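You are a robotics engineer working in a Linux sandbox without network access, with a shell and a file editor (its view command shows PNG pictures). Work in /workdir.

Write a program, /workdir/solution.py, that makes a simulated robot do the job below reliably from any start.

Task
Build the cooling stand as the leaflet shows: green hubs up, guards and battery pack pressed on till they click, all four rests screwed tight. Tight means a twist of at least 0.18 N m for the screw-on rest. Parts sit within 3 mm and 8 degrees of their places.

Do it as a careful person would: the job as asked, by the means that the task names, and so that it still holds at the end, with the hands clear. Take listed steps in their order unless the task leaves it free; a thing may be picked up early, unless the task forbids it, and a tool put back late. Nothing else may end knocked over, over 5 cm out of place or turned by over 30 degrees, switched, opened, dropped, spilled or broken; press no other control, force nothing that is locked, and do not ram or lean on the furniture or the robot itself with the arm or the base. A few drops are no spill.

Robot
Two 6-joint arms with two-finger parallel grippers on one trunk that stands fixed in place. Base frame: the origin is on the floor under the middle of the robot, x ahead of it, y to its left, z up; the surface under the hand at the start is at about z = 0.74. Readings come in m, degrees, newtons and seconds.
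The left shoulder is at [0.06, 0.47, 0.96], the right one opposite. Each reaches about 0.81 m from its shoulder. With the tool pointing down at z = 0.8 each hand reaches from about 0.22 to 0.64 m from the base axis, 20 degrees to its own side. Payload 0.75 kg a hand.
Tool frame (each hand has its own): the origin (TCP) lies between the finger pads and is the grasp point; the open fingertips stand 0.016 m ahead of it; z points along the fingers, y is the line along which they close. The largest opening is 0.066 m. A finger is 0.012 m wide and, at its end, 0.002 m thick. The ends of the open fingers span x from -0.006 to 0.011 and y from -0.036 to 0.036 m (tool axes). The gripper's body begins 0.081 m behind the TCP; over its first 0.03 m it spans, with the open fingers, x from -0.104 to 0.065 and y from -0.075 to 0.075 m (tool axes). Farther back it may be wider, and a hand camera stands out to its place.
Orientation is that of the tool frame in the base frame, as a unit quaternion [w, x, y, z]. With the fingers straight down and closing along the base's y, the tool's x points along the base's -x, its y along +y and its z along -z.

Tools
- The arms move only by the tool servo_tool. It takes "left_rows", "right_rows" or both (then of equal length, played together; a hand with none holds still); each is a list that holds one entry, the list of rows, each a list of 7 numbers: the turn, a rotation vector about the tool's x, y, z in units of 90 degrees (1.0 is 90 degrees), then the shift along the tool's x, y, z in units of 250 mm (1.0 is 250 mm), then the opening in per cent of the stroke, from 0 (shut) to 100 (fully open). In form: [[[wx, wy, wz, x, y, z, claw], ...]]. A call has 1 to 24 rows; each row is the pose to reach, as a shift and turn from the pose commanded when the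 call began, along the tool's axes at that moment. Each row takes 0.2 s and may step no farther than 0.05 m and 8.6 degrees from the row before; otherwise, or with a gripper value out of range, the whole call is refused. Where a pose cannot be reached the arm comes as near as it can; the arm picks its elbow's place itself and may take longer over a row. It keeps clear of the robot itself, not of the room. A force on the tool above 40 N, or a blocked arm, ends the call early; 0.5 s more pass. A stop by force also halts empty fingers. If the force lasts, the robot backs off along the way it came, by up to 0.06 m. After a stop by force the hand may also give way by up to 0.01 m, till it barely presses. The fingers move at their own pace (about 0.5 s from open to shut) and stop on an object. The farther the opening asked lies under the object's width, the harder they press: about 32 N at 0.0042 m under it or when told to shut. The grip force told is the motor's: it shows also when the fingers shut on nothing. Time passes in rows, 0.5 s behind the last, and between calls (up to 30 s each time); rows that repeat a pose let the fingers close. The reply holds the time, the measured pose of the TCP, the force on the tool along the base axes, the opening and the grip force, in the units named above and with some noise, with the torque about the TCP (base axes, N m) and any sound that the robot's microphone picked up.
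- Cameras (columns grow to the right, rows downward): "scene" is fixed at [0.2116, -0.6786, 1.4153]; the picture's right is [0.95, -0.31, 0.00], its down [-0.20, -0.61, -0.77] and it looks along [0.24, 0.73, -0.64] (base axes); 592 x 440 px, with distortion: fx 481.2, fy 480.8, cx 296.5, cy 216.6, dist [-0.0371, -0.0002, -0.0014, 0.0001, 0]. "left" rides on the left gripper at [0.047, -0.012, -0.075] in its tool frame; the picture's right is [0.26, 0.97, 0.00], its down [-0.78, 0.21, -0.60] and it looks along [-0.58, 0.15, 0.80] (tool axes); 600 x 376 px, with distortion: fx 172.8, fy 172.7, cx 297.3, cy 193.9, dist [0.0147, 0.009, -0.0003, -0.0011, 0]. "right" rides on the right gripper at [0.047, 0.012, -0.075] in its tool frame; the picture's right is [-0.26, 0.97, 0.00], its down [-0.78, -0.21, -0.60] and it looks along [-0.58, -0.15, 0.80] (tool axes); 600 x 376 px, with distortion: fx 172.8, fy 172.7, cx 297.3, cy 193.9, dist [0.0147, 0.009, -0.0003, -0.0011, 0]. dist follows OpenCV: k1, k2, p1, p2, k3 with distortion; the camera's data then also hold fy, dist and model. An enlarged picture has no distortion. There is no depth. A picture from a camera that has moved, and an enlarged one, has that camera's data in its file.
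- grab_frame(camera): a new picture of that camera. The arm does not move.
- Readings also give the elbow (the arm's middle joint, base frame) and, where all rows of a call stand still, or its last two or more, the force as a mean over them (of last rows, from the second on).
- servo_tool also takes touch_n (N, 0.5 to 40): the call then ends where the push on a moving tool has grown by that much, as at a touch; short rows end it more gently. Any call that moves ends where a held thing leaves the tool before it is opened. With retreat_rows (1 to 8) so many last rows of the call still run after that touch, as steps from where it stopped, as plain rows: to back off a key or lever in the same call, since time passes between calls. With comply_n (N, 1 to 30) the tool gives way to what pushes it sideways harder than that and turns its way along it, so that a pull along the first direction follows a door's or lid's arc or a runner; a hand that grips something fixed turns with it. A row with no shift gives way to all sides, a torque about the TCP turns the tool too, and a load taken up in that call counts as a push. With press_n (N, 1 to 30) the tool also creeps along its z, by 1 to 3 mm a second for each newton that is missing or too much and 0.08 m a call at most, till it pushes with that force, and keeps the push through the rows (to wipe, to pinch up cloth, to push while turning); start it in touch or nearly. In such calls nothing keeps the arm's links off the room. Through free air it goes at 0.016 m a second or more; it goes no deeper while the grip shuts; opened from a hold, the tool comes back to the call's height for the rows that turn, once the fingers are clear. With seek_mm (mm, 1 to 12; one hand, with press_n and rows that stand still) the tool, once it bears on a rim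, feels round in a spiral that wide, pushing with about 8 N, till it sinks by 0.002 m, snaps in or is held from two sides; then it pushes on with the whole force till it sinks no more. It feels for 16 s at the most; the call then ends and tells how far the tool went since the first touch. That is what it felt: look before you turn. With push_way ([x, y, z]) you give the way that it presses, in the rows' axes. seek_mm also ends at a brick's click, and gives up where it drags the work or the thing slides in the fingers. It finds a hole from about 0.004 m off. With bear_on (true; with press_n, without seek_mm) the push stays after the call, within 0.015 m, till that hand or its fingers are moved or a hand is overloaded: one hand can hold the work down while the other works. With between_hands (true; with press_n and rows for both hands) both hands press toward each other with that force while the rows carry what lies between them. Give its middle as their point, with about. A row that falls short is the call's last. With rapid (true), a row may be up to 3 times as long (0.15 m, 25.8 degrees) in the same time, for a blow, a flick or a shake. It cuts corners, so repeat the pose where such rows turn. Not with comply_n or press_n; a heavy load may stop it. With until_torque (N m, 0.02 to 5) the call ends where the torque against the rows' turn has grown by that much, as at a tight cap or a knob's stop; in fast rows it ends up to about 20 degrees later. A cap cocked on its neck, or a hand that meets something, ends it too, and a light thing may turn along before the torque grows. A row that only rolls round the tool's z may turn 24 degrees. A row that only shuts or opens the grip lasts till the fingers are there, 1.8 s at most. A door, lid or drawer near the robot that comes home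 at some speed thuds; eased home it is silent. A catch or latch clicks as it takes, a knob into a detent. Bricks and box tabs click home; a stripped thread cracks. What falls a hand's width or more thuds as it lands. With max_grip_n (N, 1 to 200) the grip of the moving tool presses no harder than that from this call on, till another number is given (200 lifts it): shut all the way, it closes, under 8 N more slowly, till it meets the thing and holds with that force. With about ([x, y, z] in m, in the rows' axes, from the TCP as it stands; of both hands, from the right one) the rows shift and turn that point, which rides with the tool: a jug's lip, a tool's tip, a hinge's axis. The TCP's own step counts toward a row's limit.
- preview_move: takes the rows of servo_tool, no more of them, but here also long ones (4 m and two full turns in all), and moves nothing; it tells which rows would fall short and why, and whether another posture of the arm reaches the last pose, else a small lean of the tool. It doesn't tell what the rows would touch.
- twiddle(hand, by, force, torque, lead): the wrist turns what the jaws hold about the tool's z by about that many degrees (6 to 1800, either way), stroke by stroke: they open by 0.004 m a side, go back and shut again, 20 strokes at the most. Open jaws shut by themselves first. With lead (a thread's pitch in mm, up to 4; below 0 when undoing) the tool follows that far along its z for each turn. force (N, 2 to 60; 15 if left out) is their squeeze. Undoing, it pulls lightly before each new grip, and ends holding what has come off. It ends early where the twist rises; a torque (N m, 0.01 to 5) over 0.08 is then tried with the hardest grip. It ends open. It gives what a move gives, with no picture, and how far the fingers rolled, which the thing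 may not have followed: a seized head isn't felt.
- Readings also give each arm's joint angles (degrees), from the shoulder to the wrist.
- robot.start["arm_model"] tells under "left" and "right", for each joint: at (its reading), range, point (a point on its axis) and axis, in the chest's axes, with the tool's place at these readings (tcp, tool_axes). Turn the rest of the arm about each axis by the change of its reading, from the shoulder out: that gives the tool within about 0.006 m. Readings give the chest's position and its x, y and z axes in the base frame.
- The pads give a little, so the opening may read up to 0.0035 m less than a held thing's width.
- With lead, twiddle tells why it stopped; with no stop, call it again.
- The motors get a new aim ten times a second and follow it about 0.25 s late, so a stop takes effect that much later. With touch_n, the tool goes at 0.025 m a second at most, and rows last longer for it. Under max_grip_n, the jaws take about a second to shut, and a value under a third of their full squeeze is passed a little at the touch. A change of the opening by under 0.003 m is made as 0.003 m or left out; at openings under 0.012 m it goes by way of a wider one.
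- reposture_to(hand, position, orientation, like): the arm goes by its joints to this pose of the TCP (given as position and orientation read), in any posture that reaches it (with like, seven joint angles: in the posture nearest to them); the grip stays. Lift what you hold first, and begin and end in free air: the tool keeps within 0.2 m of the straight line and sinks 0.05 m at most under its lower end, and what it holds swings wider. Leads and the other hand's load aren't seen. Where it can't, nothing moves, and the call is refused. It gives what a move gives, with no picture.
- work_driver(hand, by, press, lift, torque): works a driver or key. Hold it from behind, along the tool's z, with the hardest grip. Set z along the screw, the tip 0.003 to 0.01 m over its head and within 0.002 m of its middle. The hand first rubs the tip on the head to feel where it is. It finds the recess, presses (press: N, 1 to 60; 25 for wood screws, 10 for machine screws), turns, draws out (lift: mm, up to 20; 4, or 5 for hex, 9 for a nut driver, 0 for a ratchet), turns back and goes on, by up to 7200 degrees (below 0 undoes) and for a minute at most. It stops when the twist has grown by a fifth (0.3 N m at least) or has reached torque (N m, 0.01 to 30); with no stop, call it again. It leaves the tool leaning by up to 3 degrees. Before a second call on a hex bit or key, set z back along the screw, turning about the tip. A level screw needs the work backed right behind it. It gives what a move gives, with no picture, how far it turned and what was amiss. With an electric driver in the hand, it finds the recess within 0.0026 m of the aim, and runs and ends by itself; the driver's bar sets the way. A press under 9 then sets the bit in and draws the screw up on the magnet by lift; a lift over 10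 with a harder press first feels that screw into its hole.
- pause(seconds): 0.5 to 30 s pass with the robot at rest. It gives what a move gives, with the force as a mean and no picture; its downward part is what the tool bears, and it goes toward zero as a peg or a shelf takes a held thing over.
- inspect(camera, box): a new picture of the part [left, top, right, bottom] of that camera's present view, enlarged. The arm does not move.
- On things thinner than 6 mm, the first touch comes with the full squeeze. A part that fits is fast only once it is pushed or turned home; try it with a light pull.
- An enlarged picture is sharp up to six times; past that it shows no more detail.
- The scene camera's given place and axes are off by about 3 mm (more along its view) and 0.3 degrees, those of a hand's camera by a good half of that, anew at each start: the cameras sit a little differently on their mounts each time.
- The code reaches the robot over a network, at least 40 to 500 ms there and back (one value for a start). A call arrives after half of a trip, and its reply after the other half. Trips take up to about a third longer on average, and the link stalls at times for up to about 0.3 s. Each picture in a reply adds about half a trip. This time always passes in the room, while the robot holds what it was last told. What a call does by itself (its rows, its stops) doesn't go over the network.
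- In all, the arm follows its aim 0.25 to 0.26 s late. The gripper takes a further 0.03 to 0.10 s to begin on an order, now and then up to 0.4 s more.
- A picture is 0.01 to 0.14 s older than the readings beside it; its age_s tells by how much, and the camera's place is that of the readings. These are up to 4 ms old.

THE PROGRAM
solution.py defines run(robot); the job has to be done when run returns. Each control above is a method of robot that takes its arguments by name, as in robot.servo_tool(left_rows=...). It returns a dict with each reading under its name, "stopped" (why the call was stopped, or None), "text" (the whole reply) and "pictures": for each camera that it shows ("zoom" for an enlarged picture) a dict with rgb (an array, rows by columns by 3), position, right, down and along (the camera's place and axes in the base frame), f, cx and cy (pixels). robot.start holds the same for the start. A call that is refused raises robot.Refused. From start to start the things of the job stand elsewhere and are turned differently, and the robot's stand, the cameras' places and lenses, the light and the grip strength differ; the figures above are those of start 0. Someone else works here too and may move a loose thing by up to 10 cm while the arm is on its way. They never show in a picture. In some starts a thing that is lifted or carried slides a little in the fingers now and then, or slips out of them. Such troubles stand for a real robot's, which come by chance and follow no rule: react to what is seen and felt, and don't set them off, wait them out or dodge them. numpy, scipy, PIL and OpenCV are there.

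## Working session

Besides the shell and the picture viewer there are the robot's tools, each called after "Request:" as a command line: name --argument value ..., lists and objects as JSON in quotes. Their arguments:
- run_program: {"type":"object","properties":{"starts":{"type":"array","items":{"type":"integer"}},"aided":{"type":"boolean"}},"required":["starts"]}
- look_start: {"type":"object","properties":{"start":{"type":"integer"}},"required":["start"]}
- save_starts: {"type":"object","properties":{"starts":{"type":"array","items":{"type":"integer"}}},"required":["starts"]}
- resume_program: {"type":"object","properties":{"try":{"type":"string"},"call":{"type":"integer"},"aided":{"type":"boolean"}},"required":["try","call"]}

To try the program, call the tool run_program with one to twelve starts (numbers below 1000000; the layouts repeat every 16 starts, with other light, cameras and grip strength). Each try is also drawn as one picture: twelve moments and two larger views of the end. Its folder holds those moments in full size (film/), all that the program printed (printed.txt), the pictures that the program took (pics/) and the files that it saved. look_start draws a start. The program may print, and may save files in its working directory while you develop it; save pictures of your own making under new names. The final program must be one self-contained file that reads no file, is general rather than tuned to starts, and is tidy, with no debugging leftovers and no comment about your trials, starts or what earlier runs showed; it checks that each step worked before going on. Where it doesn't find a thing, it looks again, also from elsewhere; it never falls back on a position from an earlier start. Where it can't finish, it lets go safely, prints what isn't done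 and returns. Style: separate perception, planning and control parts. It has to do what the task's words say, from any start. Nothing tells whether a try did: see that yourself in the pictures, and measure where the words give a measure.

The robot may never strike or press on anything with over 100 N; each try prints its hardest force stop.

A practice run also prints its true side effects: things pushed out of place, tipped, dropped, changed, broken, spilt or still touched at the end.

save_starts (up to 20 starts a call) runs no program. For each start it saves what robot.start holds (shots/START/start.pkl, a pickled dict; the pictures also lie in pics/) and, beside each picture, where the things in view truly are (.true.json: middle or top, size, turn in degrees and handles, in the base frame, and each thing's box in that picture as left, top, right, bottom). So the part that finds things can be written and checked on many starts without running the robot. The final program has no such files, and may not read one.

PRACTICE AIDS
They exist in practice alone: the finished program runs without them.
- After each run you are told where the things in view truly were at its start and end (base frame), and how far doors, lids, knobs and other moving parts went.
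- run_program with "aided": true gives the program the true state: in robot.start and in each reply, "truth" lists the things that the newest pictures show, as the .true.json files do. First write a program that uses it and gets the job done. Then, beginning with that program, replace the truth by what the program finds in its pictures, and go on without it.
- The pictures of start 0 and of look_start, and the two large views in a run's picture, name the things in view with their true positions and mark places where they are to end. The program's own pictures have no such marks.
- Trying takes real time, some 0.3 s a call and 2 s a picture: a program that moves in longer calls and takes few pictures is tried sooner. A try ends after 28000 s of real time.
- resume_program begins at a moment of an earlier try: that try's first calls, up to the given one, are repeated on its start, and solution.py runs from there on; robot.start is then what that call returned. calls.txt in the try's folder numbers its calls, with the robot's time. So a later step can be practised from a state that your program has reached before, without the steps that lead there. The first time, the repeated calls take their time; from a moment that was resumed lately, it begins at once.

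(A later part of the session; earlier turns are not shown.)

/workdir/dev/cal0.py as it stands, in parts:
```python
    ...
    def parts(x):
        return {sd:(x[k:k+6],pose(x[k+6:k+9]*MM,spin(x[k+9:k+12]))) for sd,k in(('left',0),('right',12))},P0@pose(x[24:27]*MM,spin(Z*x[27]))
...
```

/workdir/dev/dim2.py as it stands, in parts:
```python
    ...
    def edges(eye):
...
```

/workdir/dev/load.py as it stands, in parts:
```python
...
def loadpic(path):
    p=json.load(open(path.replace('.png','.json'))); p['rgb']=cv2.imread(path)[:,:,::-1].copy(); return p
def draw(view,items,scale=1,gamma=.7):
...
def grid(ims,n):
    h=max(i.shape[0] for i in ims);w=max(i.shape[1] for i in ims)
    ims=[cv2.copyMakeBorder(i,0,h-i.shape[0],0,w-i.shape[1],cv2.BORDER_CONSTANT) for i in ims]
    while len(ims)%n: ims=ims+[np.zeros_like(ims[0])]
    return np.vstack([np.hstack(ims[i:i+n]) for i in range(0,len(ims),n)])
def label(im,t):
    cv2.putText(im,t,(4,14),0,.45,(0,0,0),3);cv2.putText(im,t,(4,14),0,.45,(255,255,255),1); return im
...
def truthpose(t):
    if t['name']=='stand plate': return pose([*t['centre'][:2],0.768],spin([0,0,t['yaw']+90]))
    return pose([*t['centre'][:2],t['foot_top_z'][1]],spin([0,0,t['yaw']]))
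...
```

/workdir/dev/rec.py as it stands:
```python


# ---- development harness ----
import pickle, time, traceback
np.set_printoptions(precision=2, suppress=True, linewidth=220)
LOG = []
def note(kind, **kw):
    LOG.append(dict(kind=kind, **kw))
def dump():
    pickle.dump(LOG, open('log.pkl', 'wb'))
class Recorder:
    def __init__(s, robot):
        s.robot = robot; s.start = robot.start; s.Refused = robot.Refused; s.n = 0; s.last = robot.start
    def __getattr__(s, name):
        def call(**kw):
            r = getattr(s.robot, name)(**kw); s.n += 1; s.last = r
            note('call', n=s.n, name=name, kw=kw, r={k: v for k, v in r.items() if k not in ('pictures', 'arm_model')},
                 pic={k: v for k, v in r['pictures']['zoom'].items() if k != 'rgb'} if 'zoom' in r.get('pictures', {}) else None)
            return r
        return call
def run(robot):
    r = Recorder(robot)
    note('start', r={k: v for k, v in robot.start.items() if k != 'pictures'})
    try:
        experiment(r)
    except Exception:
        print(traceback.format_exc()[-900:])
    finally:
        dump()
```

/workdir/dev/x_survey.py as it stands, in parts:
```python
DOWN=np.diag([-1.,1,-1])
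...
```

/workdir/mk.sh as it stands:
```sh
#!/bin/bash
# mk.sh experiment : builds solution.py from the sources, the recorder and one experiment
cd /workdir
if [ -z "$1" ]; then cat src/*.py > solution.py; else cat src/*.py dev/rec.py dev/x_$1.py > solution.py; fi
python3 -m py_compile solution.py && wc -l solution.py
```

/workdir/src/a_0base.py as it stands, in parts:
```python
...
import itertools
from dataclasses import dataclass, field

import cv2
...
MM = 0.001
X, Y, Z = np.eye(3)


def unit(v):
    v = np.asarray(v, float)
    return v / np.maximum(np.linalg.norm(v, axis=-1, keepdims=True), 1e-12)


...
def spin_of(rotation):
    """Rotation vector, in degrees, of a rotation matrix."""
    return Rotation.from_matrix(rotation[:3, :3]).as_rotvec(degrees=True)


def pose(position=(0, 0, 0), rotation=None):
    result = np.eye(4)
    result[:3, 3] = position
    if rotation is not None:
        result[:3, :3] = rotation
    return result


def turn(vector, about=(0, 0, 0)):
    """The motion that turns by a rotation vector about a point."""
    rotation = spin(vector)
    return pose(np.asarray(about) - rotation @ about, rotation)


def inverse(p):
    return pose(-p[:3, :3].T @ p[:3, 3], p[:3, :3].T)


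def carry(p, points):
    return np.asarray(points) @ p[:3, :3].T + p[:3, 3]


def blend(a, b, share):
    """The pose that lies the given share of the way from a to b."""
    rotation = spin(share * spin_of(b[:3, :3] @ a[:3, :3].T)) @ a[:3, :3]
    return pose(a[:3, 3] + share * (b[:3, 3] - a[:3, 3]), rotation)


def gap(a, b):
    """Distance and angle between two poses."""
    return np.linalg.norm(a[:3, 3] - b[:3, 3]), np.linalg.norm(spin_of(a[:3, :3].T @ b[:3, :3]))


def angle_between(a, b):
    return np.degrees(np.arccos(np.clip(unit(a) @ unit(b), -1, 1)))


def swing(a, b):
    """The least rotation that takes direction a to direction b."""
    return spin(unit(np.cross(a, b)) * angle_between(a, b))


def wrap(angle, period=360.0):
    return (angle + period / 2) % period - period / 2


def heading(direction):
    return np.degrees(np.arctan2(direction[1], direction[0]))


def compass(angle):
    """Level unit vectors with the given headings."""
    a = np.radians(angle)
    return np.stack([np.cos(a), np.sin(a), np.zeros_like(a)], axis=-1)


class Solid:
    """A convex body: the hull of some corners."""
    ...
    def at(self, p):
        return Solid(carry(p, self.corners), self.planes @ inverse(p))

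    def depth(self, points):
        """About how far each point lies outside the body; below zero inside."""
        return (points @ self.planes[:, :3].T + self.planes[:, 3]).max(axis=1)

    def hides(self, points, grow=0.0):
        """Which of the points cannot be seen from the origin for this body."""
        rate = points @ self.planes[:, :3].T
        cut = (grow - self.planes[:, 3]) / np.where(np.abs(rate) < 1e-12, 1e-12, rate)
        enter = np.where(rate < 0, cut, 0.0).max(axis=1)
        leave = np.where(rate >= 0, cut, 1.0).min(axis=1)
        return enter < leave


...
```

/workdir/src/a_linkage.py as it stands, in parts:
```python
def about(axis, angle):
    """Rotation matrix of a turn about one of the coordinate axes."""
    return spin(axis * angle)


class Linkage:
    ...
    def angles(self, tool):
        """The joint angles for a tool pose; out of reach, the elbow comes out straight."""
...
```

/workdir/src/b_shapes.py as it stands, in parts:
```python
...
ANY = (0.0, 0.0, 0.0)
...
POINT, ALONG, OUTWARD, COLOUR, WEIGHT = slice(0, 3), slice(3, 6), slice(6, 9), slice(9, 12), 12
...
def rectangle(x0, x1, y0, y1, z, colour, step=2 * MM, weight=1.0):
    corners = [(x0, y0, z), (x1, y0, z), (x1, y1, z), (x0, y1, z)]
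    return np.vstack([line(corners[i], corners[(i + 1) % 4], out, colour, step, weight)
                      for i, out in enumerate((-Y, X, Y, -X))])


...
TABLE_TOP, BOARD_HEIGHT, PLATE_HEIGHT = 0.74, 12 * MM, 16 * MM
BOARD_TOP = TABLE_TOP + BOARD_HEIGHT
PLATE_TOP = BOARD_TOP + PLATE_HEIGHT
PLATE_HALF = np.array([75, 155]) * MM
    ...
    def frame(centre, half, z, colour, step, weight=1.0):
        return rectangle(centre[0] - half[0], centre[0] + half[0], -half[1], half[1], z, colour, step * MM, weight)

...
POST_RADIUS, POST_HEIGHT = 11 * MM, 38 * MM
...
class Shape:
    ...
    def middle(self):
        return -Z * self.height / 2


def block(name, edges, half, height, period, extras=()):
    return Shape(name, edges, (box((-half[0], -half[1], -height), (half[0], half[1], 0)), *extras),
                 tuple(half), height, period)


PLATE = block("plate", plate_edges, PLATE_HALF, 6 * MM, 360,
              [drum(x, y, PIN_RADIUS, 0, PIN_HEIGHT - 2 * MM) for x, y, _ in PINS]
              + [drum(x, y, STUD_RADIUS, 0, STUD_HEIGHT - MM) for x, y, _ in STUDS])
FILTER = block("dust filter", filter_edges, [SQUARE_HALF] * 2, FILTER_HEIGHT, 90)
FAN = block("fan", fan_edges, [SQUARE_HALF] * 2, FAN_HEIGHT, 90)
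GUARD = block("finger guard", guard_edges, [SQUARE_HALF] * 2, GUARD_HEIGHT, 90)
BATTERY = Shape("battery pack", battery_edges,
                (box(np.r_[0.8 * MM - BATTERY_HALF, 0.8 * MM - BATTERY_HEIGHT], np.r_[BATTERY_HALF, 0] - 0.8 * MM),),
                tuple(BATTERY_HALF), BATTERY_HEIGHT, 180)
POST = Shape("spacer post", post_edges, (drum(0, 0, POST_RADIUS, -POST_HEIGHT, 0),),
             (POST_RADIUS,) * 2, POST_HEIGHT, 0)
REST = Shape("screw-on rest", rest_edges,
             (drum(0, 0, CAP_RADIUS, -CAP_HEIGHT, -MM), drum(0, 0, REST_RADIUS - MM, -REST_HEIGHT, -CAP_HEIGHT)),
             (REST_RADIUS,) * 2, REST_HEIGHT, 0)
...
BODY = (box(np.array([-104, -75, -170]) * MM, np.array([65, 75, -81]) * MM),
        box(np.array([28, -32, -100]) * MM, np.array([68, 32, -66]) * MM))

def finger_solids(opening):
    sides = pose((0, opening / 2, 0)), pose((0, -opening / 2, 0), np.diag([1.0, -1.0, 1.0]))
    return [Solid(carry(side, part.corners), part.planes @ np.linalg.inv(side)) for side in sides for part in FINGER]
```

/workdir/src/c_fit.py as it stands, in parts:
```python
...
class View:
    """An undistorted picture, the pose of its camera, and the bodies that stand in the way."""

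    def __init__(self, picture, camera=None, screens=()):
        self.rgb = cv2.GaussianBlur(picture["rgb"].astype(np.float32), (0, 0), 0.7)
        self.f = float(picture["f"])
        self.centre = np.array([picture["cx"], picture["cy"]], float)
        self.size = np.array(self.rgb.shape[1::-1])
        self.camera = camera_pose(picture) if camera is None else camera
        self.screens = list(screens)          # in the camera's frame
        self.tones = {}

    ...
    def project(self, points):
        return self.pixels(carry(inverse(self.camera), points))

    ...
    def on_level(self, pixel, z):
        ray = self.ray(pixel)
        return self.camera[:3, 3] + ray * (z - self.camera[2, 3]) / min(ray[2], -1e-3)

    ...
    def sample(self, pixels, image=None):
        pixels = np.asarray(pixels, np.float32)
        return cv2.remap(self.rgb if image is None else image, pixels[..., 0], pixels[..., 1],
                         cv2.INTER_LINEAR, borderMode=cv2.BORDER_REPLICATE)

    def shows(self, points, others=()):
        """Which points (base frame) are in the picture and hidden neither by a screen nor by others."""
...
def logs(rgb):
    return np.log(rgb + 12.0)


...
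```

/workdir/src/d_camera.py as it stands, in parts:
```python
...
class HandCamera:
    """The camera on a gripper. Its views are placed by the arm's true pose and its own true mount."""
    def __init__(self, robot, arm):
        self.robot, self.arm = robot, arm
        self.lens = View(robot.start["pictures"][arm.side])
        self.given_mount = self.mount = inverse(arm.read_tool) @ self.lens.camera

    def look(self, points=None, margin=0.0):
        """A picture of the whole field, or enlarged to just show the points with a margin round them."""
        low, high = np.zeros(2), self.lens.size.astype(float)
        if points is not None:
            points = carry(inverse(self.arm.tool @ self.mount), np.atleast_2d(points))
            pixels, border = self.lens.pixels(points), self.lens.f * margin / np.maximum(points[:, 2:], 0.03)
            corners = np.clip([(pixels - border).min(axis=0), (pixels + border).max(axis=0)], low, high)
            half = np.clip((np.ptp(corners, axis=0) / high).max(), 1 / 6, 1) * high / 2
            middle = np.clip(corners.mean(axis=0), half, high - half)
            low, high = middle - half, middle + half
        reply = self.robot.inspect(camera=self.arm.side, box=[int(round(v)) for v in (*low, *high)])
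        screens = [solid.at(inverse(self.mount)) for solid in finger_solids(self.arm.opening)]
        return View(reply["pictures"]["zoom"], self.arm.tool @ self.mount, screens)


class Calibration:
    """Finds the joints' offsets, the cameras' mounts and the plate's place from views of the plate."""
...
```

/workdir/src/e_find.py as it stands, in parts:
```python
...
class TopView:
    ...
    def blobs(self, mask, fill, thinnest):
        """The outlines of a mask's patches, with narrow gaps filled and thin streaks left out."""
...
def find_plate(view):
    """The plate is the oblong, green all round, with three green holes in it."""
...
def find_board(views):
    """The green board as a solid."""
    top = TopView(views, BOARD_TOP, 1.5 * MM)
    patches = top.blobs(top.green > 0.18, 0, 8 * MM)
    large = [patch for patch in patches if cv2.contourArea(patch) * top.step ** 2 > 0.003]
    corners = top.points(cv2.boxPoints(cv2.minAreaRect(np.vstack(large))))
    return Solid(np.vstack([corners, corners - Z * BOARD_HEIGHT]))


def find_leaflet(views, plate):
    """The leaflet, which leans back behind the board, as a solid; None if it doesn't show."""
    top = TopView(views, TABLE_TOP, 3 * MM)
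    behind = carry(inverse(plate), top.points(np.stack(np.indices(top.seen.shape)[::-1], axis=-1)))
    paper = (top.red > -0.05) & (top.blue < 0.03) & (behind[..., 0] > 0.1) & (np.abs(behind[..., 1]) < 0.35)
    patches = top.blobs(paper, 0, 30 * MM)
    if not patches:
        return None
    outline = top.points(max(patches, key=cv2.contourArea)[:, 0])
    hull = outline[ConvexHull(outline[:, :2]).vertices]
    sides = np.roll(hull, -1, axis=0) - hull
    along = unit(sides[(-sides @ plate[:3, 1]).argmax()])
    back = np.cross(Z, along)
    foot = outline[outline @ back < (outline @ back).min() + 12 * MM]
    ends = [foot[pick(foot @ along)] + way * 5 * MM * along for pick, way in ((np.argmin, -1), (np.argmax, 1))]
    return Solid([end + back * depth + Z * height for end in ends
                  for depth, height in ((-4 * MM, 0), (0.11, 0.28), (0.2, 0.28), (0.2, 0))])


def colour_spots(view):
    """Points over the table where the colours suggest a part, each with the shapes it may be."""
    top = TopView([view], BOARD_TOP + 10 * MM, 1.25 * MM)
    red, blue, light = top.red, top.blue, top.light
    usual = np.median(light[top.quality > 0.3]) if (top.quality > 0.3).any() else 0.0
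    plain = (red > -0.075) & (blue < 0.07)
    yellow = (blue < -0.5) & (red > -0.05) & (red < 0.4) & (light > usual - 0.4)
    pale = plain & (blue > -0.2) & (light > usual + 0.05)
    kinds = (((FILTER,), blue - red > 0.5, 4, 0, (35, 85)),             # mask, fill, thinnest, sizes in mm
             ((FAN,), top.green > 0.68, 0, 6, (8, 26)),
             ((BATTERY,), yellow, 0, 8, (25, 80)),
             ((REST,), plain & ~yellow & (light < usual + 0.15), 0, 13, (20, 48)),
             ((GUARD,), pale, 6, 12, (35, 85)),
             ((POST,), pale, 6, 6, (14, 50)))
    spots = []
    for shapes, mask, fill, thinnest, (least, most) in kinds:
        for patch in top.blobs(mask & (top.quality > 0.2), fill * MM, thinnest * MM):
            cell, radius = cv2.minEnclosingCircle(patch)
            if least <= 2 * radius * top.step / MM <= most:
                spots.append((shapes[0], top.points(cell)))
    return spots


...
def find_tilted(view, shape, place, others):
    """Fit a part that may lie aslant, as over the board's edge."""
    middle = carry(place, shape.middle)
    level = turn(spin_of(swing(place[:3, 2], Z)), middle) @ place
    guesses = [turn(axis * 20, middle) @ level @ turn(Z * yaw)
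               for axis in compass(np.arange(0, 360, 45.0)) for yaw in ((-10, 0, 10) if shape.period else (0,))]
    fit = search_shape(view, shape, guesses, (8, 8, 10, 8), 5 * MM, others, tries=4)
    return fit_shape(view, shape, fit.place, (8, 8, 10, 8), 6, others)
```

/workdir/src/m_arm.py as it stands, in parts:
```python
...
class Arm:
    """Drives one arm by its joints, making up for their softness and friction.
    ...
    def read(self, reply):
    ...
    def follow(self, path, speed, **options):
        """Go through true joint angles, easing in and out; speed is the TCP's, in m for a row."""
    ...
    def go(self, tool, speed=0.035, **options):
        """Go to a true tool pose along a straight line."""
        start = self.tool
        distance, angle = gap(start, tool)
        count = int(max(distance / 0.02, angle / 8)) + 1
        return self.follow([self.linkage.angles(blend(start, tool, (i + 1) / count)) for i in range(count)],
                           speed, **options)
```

View /workdir/pics/m.png

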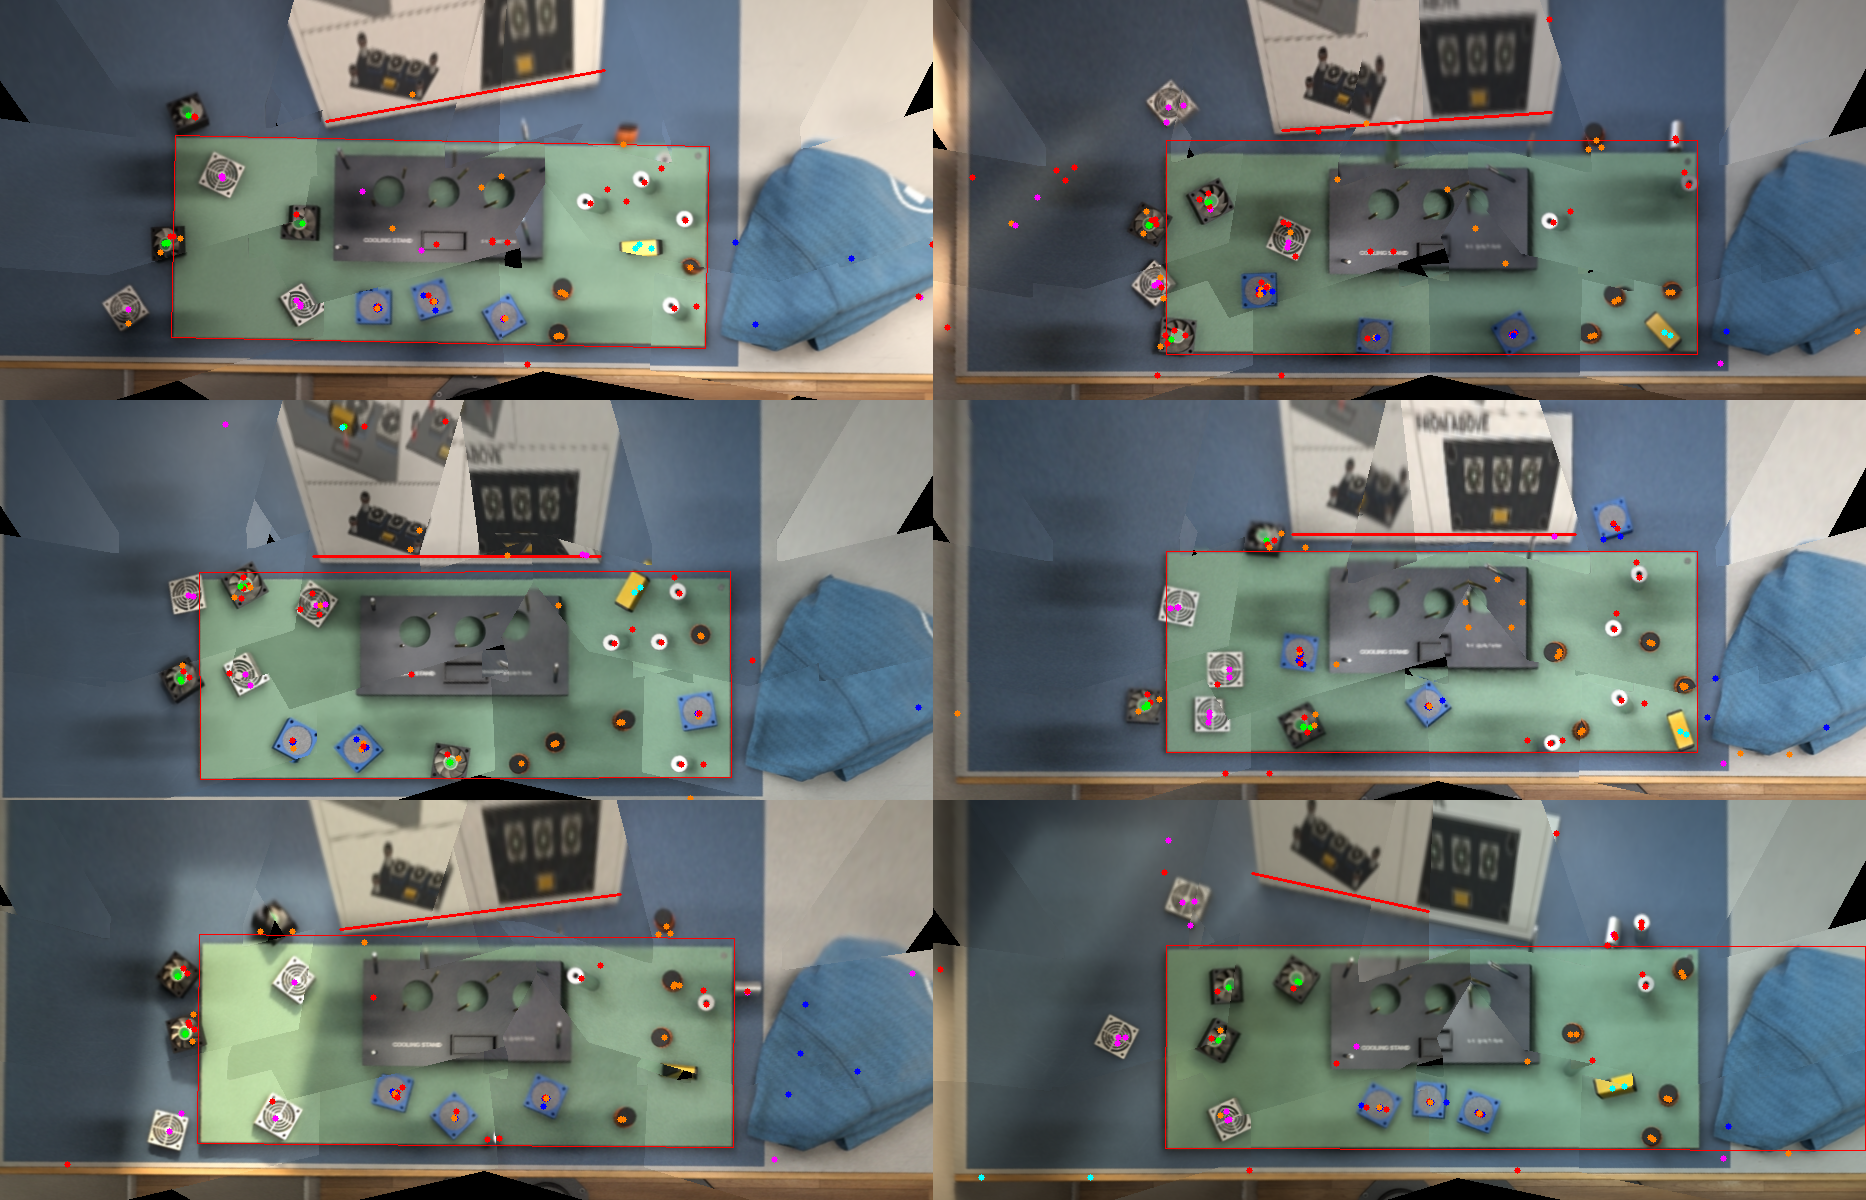

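```bash
cd /workdir && python3 - <<'E'
s=open('src/e_find.py').read()
s=s.replace("patches = top.blobs(top.green > 0.18, 0, 8 * MM)","patches = top.blobs(top.green > 0.2, 0, 30 * MM)")
s=s.replace("paper = (top.red > -0.05) & (top.blue < 0.03) & ","paper = (top.blue - top.red < 0.08) & ")
s=s.replace("kinds = (((FILTER,),","kinds = ((FILTER,").replace("((FAN,),","(FAN,").replace("((BATTERY,),","(BATTERY,").replace("((REST,),","(REST,").replace("((GUARD,),","(GUARD,").replace("((POST,),","(POST,")
s=s.replace("for shapes, mask,","for shape, mask,").replace("(shapes[0], top","(shape, top").replace("each with the shapes it may be","each with the shape it may be")
a,b="             (REST, plain & ~yellow & (light < usual + 0.15), 0, 13, (20, 48)),\n","             (GUARD, pale, 6, 12, (35, 85)),\n"
s=s.replace(a+b,b+a)
open('src/e_find.py','w').write(s)
s=open('src/c_fit.py').read()
s=s.replace("camera=None, screens=()):","camera=None, screens=(), gains=1.0):").replace('picture["rgb"].astype(np.float32), (0, 0), 0.7)','np.float32(picture["rgb"] * gains), (0, 0), 0.7)')
open('src/c_fit.py','w').write(s)
s=open('src/d_camera.py').read()
s=s.replace("""@ self.lens.camera

""","""@ self.lens.camera
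        self.gains = np.ones(3)

    def balance(self, view, plate):
        \"\"\"Take out the colour cast, going by the green of the board round the plate.\"\"\"
        points = carry(plate, rectangle(-0.11, 0.088, -0.19, 0.19, -PLATE_HEIGHT, ANY, 5 * MM)[:, POINT])
        points = points[view.shows(points, [solid.at(plate) for solid in PLATE.solids])]
        if len(points) > 30:
            tone = logs(view.sample(view.project(points)[None])[0])
            self.gains = self.gains * np.exp(np.array([-0.19, 0, -0.17]) - np.median(tone - tone[:, 1:2], axis=0))

""").replace("self.arm.tool @ self.mount, screens)","self.arm.tool @ self.mount, screens, self.gains)")
open('src/d_camera.py','w').write(s)
s=open('src/a_0base.py').read()
s=s.replace("""    def hides(""","""    def wire(self, step):
        \"\"\"Points along the edges.\"\"\"
        faces = ConvexHull(self.corners).simplices
        pairs = self.corners[np.unique(np.sort(faces[:, [0, 1, 1, 2, 2, 0]].reshape(-1, 2)), axis=0)]
        points = np.vstack([np.linspace(a, b, int(np.linalg.norm(b - a) / step) + 2) for a, b in pairs])
        return points[np.unique((points / step * 2).round(), axis=0, return_index=True)[1]]

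    def hides(""")
s=s.replace("from dataclasses import dataclass, field","from dataclasses import dataclass\nfrom functools import cached_property")
s=s.replace("X, Y, Z = np.eye(3)\n","X, Y, Z = np.eye(3)\nDOWN = np.diag([-1.0, 1.0, -1.0])        # a tool that points down and closes along y\n")
open('src/a_0base.py','w').write(s)
s=open('src/b_shapes.py').read()
s=s.replace("""        return -Z * self.height / 2
""","""        return -Z * self.height / 2

    @cached_property
    def wire(self):
        return np.vstack([solid.wire(4 * MM) for solid in self.solids])

    @cached_property
    def symmetries(self):
        \"\"\"Motions that leave it as it is.\"\"\"
        turns = [turn(Z * angle) for angle in np.arange(0, 360, self.period or 15)]
        return turns + [turn(X * 180, self.middle) @ each for each in turns if self is POST]
""")
s=s.replace("MM))\nBODY","MM))\nBODY").replace("(POST_RADIUS,) * 2, POST_HEIGHT, 0)","(POST_RADIUS,) * 2, POST_HEIGHT, 0)")
open('src/b_shapes.py','w').write(s)
E
cat > src/g_plan.py <<'E'


# ======================================================================================
# Planning
# ======================================================================================

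@dataclass(eq=False)
class Part:
    shape: Shape
    place: np.ndarray
    seated: bool = False

    @property
    def middle(self):
        return carry(self.place, self.shape.middle)

    @property
    def solids(self):
        return [solid.at(self.place) for solid in self.shape.solids]


class Layout:
    """What is known to be on the table."""

    def __init__(self):
        self.plate = None
        self.parts = []
        self.board = None
        self.fixtures, self.fixture_wire = [], np.empty((0, 3))

    def add_fixture(self, solid):
        self.fixtures.append(solid)
        self.fixture_wire = np.vstack([self.fixture_wire, solid.wire(5 * MM)])

    def move_plate(self, plate):
        """The seated parts go with the plate."""
        for part in self.parts:
            if part.seated:
                part.place = plate @ inverse(self.plate) @ part.place
        self.plate = plate

    def things(self, without=None):
        return [Part(PLATE, self.plate)] + [part for part in self.parts if part is not without]

    def solids(self, without=None, near=None, within=0.15):
        return [solid for part in self.things(without) for solid in part.solids
                if near is None or part.shape is PLATE or np.linalg.norm(part.middle - near) < within]

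    def floor(self, point):
        """The height of the table, board or plate under a point."""
        if (np.abs(carry(inverse(self.plate), point)[:2]) < PLATE_HALF).all():
            return self.plate[2, 3]
        on_board = self.board.depth(np.array([[*point[:2], BOARD_TOP - 3 * MM]]))[0] < 0
        return BOARD_TOP if on_board else TABLE_TOP


class Obstacles:
    """Tells how far a hand keeps from all things but one."""

    BODY_MARGIN = 6 * MM

    def __init__(self, layout, without=None):
        solids = layout.fixtures + layout.solids(without)
        self.planes = np.vstack([[(0, 0, 1, -TABLE_TOP)]] + [solid.planes for solid in solids])
        self.firsts = np.cumsum([0, 1] + [len(solid.planes) for solid in solids[:-1]])
        self.wire = np.vstack([layout.fixture_wire]
                              + [carry(part.place, part.shape.wire) for part in layout.things(without)])

    def room(self, place, solids, radius):
        """The least gap between solids, all within the radius of their frame's origin, and the things."""
        corners = carry(place, np.vstack([solid.corners for solid in solids]))
        least = np.maximum.reduceat(corners @ self.planes[:, :3].T + self.planes[:, 3], self.firsts, axis=1).min()
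        near = self.wire[self.wire[:, 2] > corners[:, 2].min() - 0.02]
        near = carry(inverse(place), near[((near - place[:3, 3]) ** 2).sum(axis=1) < radius ** 2])
        return min(least, *(solid.depth(near).min(initial=0.02) for solid in solids))

    def clearance(self, tool, opening):
        return min(self.room(tool, finger_solids(round(opening, 3)), 0.11),
                   self.room(tool, BODY, 0.23) - self.BODY_MARGIN)


@dataclass(frozen=True)
class Grip:
    """A way to hold a shape: across its y (or its x, if turned), leaning about the line of closing."""
    shape: Shape
    lean: float
    turned: bool = False

    @property
    def width(self):
        return 2 * self.shape.half[0 if self.turned else 1]

    @property
    def tool(self):
        """The tool's pose in the shape's frame. The fingers end a little over the shape's foot."""
        foot = {POST: 17 * MM, BATTERY: 8.5 * MM}.get(self.shape, 2 * MM)
        free = self.shape.height - foot
        cos, sin = np.cos(np.radians(self.lean)), abs(np.sin(np.radians(self.lean)))
        pinch = max(free / 2, free - 8 * MM)
        bite = (free - pinch - PAD_HALF_WIDTH * sin) / cos
        if self.shape is POST:
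            bite = min(bite, 7 * MM)
        return (pose(-Z * pinch, about(Z, 90 * self.turned) @ about(-Y, self.lean) @ DOWN)
                @ pose(Z * bite - FINGERTIP))


def grips_of(shape):
    most = 55 if shape is POST else 50
    return [Grip(shape, lean, turned) for lean in range(-most, most + 1, 5)
            for turned in ((True, False) if shape is BATTERY else (False,))]


def awkwardness(linkage, tool):
    """How ill a tool pose suits an arm for fine work; infinite if it is of no use."""
    if tool[2, 2] > -0.5:
        return np.inf
    q = linkage.angles(tool)
    if q[2] < 28 or (q < linkage.low + 6).any() or (q > linkage.high - 6).any() or abs(q[4]) < 12:
        return np.inf
    slant = angle_between(tool[:3, :3] @ SIGHT, -Z)
    return ((max(0, 55 - q[2]) / 10) ** 2 + (angle_between(tool[:3, 2], -Z) / 28) ** 2
            + (max(0, slant - 45) / 18) ** 2 + (q[3] / 90) ** 2 + (q[5] / 200) ** 2)


def crowding(obstacles, tool, opening):
    """The cost of coming straight down to a tool pose between the things; infinite if it can't."""
    least = np.inf
    for height in (0, 0.012, 0.03, 0.055):
        least = min(least, obstacles.clearance(pose(Z * height) @ tool, opening) - (1 * MM if height == 0 else 2 * MM))
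        if least < 0:
            return np.inf
    return (max(0.0, 3 * MM - least) / (2.5 * MM)) ** 2


def best_stance(linkage, obstacles, grip, place, spare):
    """The best tool pose with which a grip holds a thing at a place, and its cost."""
    in_shape = grip.tool
    tools = [place @ symmetry @ in_shape for symmetry in grip.shape.symmetries]
    best = np.inf, None
    for cost, tool in sorted(((awkwardness(linkage, tool), tool) for tool in tools), key=lambda pair: pair[0]):
        if cost >= best[0]:
            break
        cost += crowding(obstacles, tool, min(grip.width + spare, WIDEST))
        if cost < best[0]:
            best = cost, tool
    return best


@dataclass
class Move:
    """One pick and one put by one arm."""
    side: str
    grip: Grip
    pick: np.ndarray        # tool poses
    put: np.ndarray
    goal: np.ndarray        # the part's place after it
    cost: float


PICK_SPARE, PUT_SPARE = 14 * MM, 8 * MM          # by so much the fingers stand wider than the part


def plan_move(linkages, obstacles, shape, place, goal):
    """The best way for one arm to take a part from its place to a goal, or None."""
    best = None
    for (side, linkage), grip in itertools.product(linkages.items(), grips_of(shape)):
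        put_cost, put = best_stance(linkage, obstacles, grip, goal, PUT_SPARE)
        if put is None or (best and 1.5 * put_cost > best.cost):
            continue
        pick_cost, pick = best_stance(linkage, obstacles, grip, place, PICK_SPARE)
        cost = pick_cost + 1.5 * put_cost + (3 if shape is BATTERY and not grip.turned else 0)
        if pick is not None and (best is None or cost < best.cost):
            best = Move(side, grip, pick, put, goal, cost)
    return best


def drawn_in(linkage, tool, elbow=36):
    """The tool pose, moved toward the shoulder till the elbow is bent by at least so much."""
    inward = unit((linkage.shoulder - tool[:3, 3] + tool[:3, 2] * linkage.HAND) * (1, 1, 0))
    while linkage.angles(tool)[2] < elbow and np.linalg.norm((tool[:3, 3] - linkage.shoulder)[:2]) > 0.2:
        tool = pose(inward * 4 * MM) @ tool
    return tool


def straight(linkage, start, end):
    distance, angle = gap(start, end)
    count = int(max(distance / 0.02, angle / 8)) + 1
    return [linkage.angles(blend(start, end, (i + 1) / count)) for i in range(count)]


def plan_route(linkage, obstacles, start, goal, opening):
    """Joint angles from one tool pose to another: up, across over everything, and down."""
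    routes = []
    for height, elbow in ((0.895, 34), (0.92, 45), (0.95, 60), (1.0, 75)):
        above = [drawn_in(linkage, pose(Z * max(0, height - end[2, 3])) @ end, min(elbow, 180)) for end in (start, goal)]
        first, last = (linkage.angles(tool) for tool in above)
        across = np.linspace(first, last, int(np.abs(last - first).max() / 6) + 2)
        tools = [linkage.tool(q) for q in across]
        room = min(min(obstacles.clearance(tool, opening), tool[2, 3] - 0.865) for tool in tools)
        routes.append((room, straight(linkage, start, above[0]) + list(across) + straight(linkage, above[1], goal)))
        if room > 12 * MM:
            break
    return max(routes, key=lambda route: route[0])[1]
E
python3 - <<'E'
s=open('/workdir/src/b_shapes.py').read()
s=s.replace("""

def finger_solids""","""
FINGERTIP, PAD_HALF_WIDTH, WIDEST = np.array([3.35, 0, 16]) * MM, 4.85 * MM, 66 * MM
SIGHT = unit([-47, 0, 85])               # from the hand's camera to what the fingers hold


@cache
def finger_solids""")
open('/workdir/src/b_shapes.py','w').write(s)
s=open('/workdir/src/a_0base.py').read()
s=s.replace("import cached_property","import cache, cached_property")
open('/workdir/src/a_0base.py','w').write(s)
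s=open('/workdir/src/m_arm.py').read()
s=s[:s.index("        start = self.tool\n        distance")]+"""        return self.follow(straight(self.linkage, self.tool, tool), speed, **options)

    def set_fingers(self, opening, **options):
        self.claw = float(np.clip(100 * opening / self.STROKE, 0, 100))
        self.read(self.robot.servo_tool(**{f"{self.side}_rows": [[[0.0] * 6 + [self.claw]]]}, **options))
"""
open('/workdir/src/m_arm.py','w').write(s)
E
sed -n '/^# A finger in/,$p' src/b_shapes.py
```

```text
# A finger in the tool's frame, with its inner face at y = 0.
FINGER = (Solid(np.array([(x, y, z) for x, thick, z in ((-1.5, 2, 16), (8.2, 2, 16), (21, 18, -37), (-14, 18, -37))
                          for y in (0, thick)]) * MM),
          Solid(np.array([(x, y, z) for y in (0, 25) for x, z in (
              (21, -37), (28.5, -47), (29, -55), (20, -72), (-18, -72), (-18, -55), (-14, -37))]) * MM))
BODY = (box(np.array([-104, -75, -170]) * MM, np.array([65, 75, -81]) * MM),
        box(np.array([28, -32, -100]) * MM, np.array([68, 32, -66]) * MM))

FINGERTIP, PAD_HALF_WIDTH, WIDEST = np.array([3.35, 0, 16]) * MM, 4.85 * MM, 66 * MM
SIGHT = unit([-47, 0, 85])               # from the hand's camera to what the fingers hold


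@cache
def finger_solids(opening):
    sides = pose((0, opening / 2, 0)), pose((0, -opening / 2, 0), np.diag([1.0, -1.0, 1.0]))
    return [Solid(carry(side, part.corners), part.planes @ np.linalg.inv(side)) for side in sides for part in FINGER]
```

```bash
cd /workdir && cat > src/n_hand.py <<'E'


# ======================================================================================
# Control: a hand's skills
# ======================================================================================

class Setback(Exception):
    """A step did not work."""


class Hand:
    """An arm and its camera at work on the table."""

    def __init__(self, robot, side, layout):
        self.side, self.layout = side, layout
        self.arm = Arm(robot, side)
        self.camera = HandCamera(robot, self.arm)
        self.linkage = self.arm.linkage
        self.parked = False

    def swing_to(self, tool):
        """Go to a pose by the joints alone; for moves high over the table."""
        self.parked = False
        self.arm.follow([self.linkage.angles(tool)], 0.04)

    def travel(self, tool, load=None):
        """Go to a pose over the top of everything."""
        self.parked = False
        route = plan_route(self.linkage, Obstacles(self.layout, load), self.arm.tool, tool, self.arm.opening)
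        return self.arm.follow(route, 0.035 if load is None else 0.028)

    def park(self):
        if not self.parked:
            home = pose(self.linkage.shoulder + (0.21, 0, 0.04), DOWN)
            self.swing_to(home) if self.layout.board is None else self.travel(home)
            self.parked = True
E
cat > src/s_survey.py <<'E'


# ======================================================================================
# The job: getting to know the table
# ======================================================================================

KIT = {FILTER: 3, FAN: 3, GUARD: 3, BATTERY: 1, POST: 4, REST: 4}


class Bench:
    """Both hands and what they know of the table. One hand works at a time."""

    # Where the hands look from: x, y and the tool's lean ahead.
    PLATE_STATIONS = ((0.44, 0.14, 0), (0.40, 0.30, 10), (0.50, 0.30, 0), (0.36, 0.05, 0))
    STATIONS = {"left": ((0.37, 0.56, 0), (0.58, 0.54, 10), (0.55, 0.30, 10), (0.37, 0.32, 0), (0.38, 0.09, 0)),
                "right": ((0.37, -0.30, 0), (0.57, -0.31, 10), (0.52, -0.09, 20), (0.37, -0.09, 0))}
    # Round the plate: how far back and up from its middle, the tool's roll, its lean ahead and aside.
    CALIBRATION_POSES = ((0.13, 0.17, 0, 10, 0), (0.12, 0.10, 40, 10, 0), (0.12, 0.10, -40, 10, 0),
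                         (0.07, 0.11, 0, 30, 0), (0.12, 0.12, 0, 15, 25), (0.12, 0.12, 0, 15, -25),
                         (0.17, 0.10, 0, 0, 0))

    def __init__(self, robot):
        self.layout = Layout()
        self.hands = {side: Hand(robot, side, self.layout) for side in ("right", "left")}
        self.linkages = {side: hand.linkage for side, hand in self.hands.items()}

    def use(self, side):
        for hand in self.hands.values():
            if hand.side != side:
                hand.park()
        return self.hands[side]

    def calibrate(self):
        calibration = None
        for side in ("left", "right"):
            hand = self.use(side)
            view, plate = self.seek_plate(hand)
            calibration = calibration or Calibration([each.camera for each in self.hands.values()], level(plate))
            calibration.add(hand.camera, view, plate)
            hand.camera.balance(view, plate)
            for back, up, roll, ahead, aside in self.CALIBRATION_POSES:
                middle = calibration.plate[:3, 3]
                outward = heading(middle - hand.linkage.shoulder)
                rotation = about(Z, outward) @ about(X, aside) @ about(-Y, ahead) @ about(Z, roll) @ DOWN
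                hand.swing_to(drawn_in(hand.linkage, pose(middle - compass(outward) * back + Z * up, rotation), 40))
                view = hand.camera.look(carry(calibration.plate, PLATE.solids[0].corners), 0.01)
                fit = search_shape(view, PLATE, [calibration.plate], (20, 20, 5, 5), 20 * MM)
                fit = fit_shape(view, PLATE, fit.place, (20, 20, 5, 5), 4)
                if fit.score > 0.55:
                    calibration.add(hand.camera, view, fit.place)
        self.layout.plate = calibration.plate

    def seek_plate(self, hand):
        for x, y, lean in self.PLATE_STATIONS:
            hand.swing_to(pose((x, y * np.sign(hand.linkage.shoulder[1]), 0.97), about(-Y, lean) @ DOWN))
            view = hand.camera.look()
            fit = find_plate(view)
            if fit.score > 0.55 and fit.count > 200:
                return view, fit.place
        raise Setback("the stand's plate was not found")

    def survey(self):
        """Look over the whole table with both hands."""
        views = []
        for side in ("right", "left"):
            hand = self.use(side)
            hand.arm.set_fingers(0.015)
            for x, y, lean in self.STATIONS[side]:
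                hand.swing_to(drawn_in(hand.linkage, pose((x, y, 0.96), about(-Y, lean) @ DOWN)))
                views.append(hand.camera.look())
                self.register(hand, views[-1])
        self.layout.board = find_board(views)
        for fixture in (self.layout.board, find_leaflet(views, self.layout.plate)):
            if fixture is not None:
                self.layout.add_fixture(fixture)

    def register(self, hand, view):
        """Take a closer look at whatever in the view may be a part that isn't known yet."""
        layout = self.layout
        for shape, spot in colour_spots(view):
            pixel = view.project(spot)
            ray = (view.on_level(pixel, TABLE_TOP) - view.camera[:3, 3]) @ inverse(view.camera)[:3, :3].T
            explained = any(solid.at(inverse(view.camera)).hides(ray[None], 3 * MM)[0]
                            for solid in layout.solids() + layout.fixtures[1:])
            if explained or sum(part.shape is shape for part in layout.parts) >= KIT[shape]:
                continue
            close = hand.camera.look(spot, 0.045)
            fit = find_part(close, shape, spot, BOARD_TOP - 4 * MM, layout.solids(near=spot))
            lowest = carry(fit.place, shape.wire)[:, 2].min()
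            if fit.score > 0.6 and fit.count > 0.6 * len(shape.edges(Z + X * 0.3)) * 0.6 and abs(lowest - BOARD_TOP) < 0.025:
                layout.parts.append(Part(shape, fit.place))
E
python3 - <<'E'
s=open('/workdir/src/a_0base.py').read()
s=s.replace("def wrap(",'''def level(place, z=None):
    """The pose set upright, and at another height if one is given."""
    return pose([*place[:2, 3], place[2, 3] if z is None else z], swing(place[:3, 2], Z) @ place[:3, :3])


def wrap(''')
open('/workdir/src/a_0base.py','w').write(s)
s=open('/workdir/src/s_survey.py').read()
s=s.replace("Calibration([each.camera for each in self.hands.values()], level(plate))","Calibration([each.camera for each in self.hands.values()],\n                                                     level(plate, PLATE_TOP))")
open('/workdir/src/s_survey.py','w').write(s)
s=open('/workdir/src/e_find.py').read()
s=s.replace("""    level = turn(spin_of(swing(place[:3, 2], Z)), middle) @ place
    guesses = [turn(axis * 20, middle) @ level @ turn(Z * yaw)""","""    guesses = [turn(axis * 20, middle) @ level(place) @ turn(Z * yaw)""")
open('/workdir/src/e_find.py','w').write(s)
s=open('/workdir/dev/rec.py').read()
s=s.replace("def run(robot):","""_look=HandCamera.look
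def look(s,points=None,margin=0.0):
    v=_look(s,points,margin); v.n=s.robot.n
    note('look',n=v.n,side=s.arm.side,q=s.arm.q,opening=s.arm.opening,camera=v.camera,mount=s.mount,gains=s.gains,tool=s.arm.tool,points=points); return v
HandCamera.look=look
def _logged(f):
    def g(view,shape,*a,**k):
        _logged.depth+=1
        try: r=f(view,shape,*a,**k)
        finally: _logged.depth-=1
        if _logged.depth==0: note('fit',fn=f.__name__,n=getattr(view,'n',0),shape=shape.name,place=r.place,score=r.score,count=r.count,args=[x for x in a if isinstance(x,(np.ndarray,float,tuple)) and not (isinstance(x,tuple) and x and isinstance(x[0],Solid))])
        return r
    return g
_logged.depth=0
find_part,find_tilted,search_shape,fit_shape=map(_logged,(find_part,find_tilted,search_shape,fit_shape))
def snapshot(b,tag=''):
    L=b.layout
    note('state',tag=tag,n=b.hands['left'].arm.robot.n,plate=L.plate,parts=[(p.shape.name,p.place,p.seated) for p in L.parts],fixtures=[f.corners for f in L.fixtures],
         hands={s:dict(offsets=h.arm.offsets,mount=h.camera.mount,given=h.camera.given_mount,gains=h.camera.gains,aim=h.arm.aim,claw=h.arm.claw,parked=h.parked,lens=(h.camera.lens.f,h.camera.lens.centre)) for s,h in b.hands.items()})
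def run(robot):""")
open('/workdir/dev/rec.py','w').write(s)
E
cat > dev/x_survey.py <<'E'
def experiment(robot):
    b=Bench(robot); b.calibrate(); snapshot(b,'cal'); b.survey(); snapshot(b,'survey')
    print([sum(p.shape is s for p in b.layout.parts) for s in KIT])
E
./mk.sh survey
```

```text
1328 solution.py
```

Request:
run_program --starts '[11]' --aided true

```text
start 11: the program ran to its end; ended at 118 s after 82 calls; force stops 0; side effects: none; picture: runs/018_start11/film.png
truly, at the start (base frame, m): stand plate middle [0.525, 0.05, 0.784], turned -90.0 degrees; dust filter middle [0.385, 0.205, 0.756], turned 126.0 degrees; quiet case fan middle [0.46, 0.363, 0.759], turned 119.0 degrees; dust filter middle [0.367, 0.067, 0.756], turned -179.0 degrees; quiet case fan middle [0.365, 0.301, 0.759], turned 136.0 degrees; dust filter middle [0.38, -0.045, 0.756], turned -90.0 degrees; quiet case fan middle [0.463, 0.458, 0.757], turned -64.0 degrees; spacer post middle [0.407, -0.096, 0.771], turned -88.0 degrees; spacer post middle [0.466, -0.259, 0.771], turned 140.0 degrees; spacer post middle [0.539, -0.132, 0.771], turned 36.0 degrees; spacer post middle [0.451, -0.322, 0.771], turned -109.0 degrees; finger guard middle [0.385, 0.385, 0.756], turned -90.0 degrees; finger guard middle [0.579, 0.459, 0.754], turned 11.0 degrees; finger guard middle [0.577, 0.253, 0.756], turned -144.0 degrees; screw-on rest middle [0.56, -0.345, 0.76], turned -127.0 degrees; screw-on rest middle [0.373, -0.262, 0.76], turned -52.0 degrees
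truly, at the end (base frame, m): stand plate middle [0.525, 0.05, 0.784], turned -90.0 degrees; dust filter middle [0.385, 0.205, 0.756], turned 126.0 degrees; quiet case fan middle [0.46, 0.363, 0.759], turned 119.0 degrees; dust filter middle [0.367, 0.067, 0.756], turned -179.0 degrees; quiet case fan middle [0.365, 0.301, 0.759], turned 136.0 degrees; dust filter middle [0.38, -0.045, 0.756], turned -90.0 degrees; quiet case fan middle [0.463, 0.458, 0.757], turned -64.0 degrees; spacer post middle [0.407, -0.096, 0.771], turned -88.0 degrees; spacer post middle [0.466, -0.259, 0.771], turned 140.0 degrees; spacer post middle [0.539, -0.132, 0.771], turned 36.0 degrees; spacer post middle [0.451, -0.322, 0.771], turned -109.0 degrees; finger guard middle [0.385, 0.385, 0.756], turned -90.0 degrees; finger guard middle [0.579, 0.459, 0.754], turned 11.0 degrees; finger guard middle [0.577, 0.253, 0.756], turned -144.0 degrees; screw-on rest middle [0.56, -0.345, 0.76], turned -127.0 degrees; screw-on rest middle [0.373, -0.262, 0.76], turned -52.0 degrees
[3, 3, 3, 1, 4, 4]
```

```bash
cd /workdir/dev && cat > rep.py <<'E'
from load import *
SHAPES={s.name:s for s in(PLATE,FILTER,FAN,GUARD,BATTERY,POST,REST)}
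class Run:
    def __init__(s,run):
        s.dir=glob.glob(f'../runs/{run}*')[0]; s.L=pickle.load(open(s.dir+'/log.pkl','rb')); fs=sorted(glob.glob(s.dir+'/pics/*_zoom.png'),key=lambda f:int(os.path.basename(f).split('_')[0]))
        ins=[e for e in s.L if e['kind']=='call' and e['name']=='inspect']; s.F={e['n']:f for e,f in zip(ins,fs[len(fs)-len(ins):])}
        s.looks={e['n']:e for e in s.L if e['kind']=='look'}; s.start=s.L[0]['r']
    def of(s,k): return [e for e in s.L if e['kind']==k]
    def view(s,n):
        e=s.looks[n]; return View(loadpic(s.F[n]),e['camera'],[x.at(inverse(e['mount'])) for x in finger_solids(e['opening'])],e['gains'])
    def layout(s,i=-1):
        st=s.of('state')[i]; L=Layout(); L.plate=st['plate']; L.parts=[Part(SHAPES[n],p,se) for n,p,se in st['parts']]
        for c in st['fixtures']: L.add_fixture(Solid(c))
        L.board=L.fixtures[0] if L.fixtures else None; return L
    def show(s,ns,cols=4,sc=.62,fits=True,crop=None):
        ims=[]
        for n in ns:
            fs=[e for e in s.of('fit') if e['n']==n]; last={(e['shape'],tuple(np.round(e['place'][:2,3]/.03))):e for e in fs}
            im=draw(s.view(n),[(SHAPES[e['shape']],e['place']) for e in last.values()] if fits else [],sc if sc>=1 else 1)
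            if sc<1: im=cv2.resize(im,None,fx=sc,fy=sc,interpolation=cv2.INTER_AREA)
            ims.append(label(im,f"{n} "+' '.join('%s %.2f/%d'%(e['shape'].split()[-1],e['score'],e['count']) for e in last.values())))
        cv2.imwrite('../pics/m.png',grid(ims,cols))
if __name__=='__main__':
    r=Run(sys.argv[1]); L=r.layout(); tr=r.start['truth']; P0=truthpose([t for t in tr if 'plate' in t['name']][0]); E=P0@inverse(L.plate); print('plate off',(L.plate-P0)[:3,3]/MM)
    for p in L.parts:
        c=carry(E,p.middle); t=min(tr,key=lambda t:np.linalg.norm(t['centre']-c)); d=(c-t['centre'])/MM
        print(p.shape.name[-6:],(c/MM).round(),'tilt %.0f'%angle_between(p.place[:3,2],Z),d.round(1) if np.linalg.norm(d)<15 else '',end=' | ')
    r.show([e['n'] for e in r.of('fit') if e['fn']=='find_part'],6,.42)
E
python3 rep.py 018
```

```text
plate off [-1.07  3.99  0.03]
filter [381. -45. 757.] tilt 0 [0.8 0.3 1.4] | y pack [ 386. -206.  766.] tilt 1  | n rest [ 477. -164.  759.] tilt 0  | n rest [ 375. -261.  758.] tilt 3 [ 1.7  0.7 -2.3] | r post [ 453. -322.  769.] tilt 0 [ 2.2  0.  -2.3] | r post [408. -94. 770.] tilt 0 [ 1.5  2.3 -1.4] | n rest [ 615. -336.  758.] tilt 1  | n rest [ 561. -346.  758.] tilt 1 [ 0.6 -0.7 -2.3] | r post [ 540. -132.  769.] tilt 0 [ 0.8 -0.4 -1.6] | r post [ 466. -261.  769.] tilt 0 [ 0.3 -1.6 -2.3] | filter [387. 205. 757.] tilt 0 [1.5 0.5 0.6] | filter [369.  67. 757.] tilt 0 [1.6 0.  0.9] | fan [464. 457. 756.] tilt 17 [ 0.6 -0.8 -0.9] | fan [461. 361. 758.] tilt 1 [ 1.3 -1.9 -0.9] | fan [366. 300. 760.] tilt 1 [ 0.7 -1.5  0.9] |  guard [578. 252. 756.] tilt 0 [ 1.1 -1.4  0.3] |  guard [385. 384. 757.] tilt 0 [ 0.3 -1.3  0.6] |  guard [580. 458. 754.] tilt 19 [ 1.  -0.5 -0. ] | 
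```

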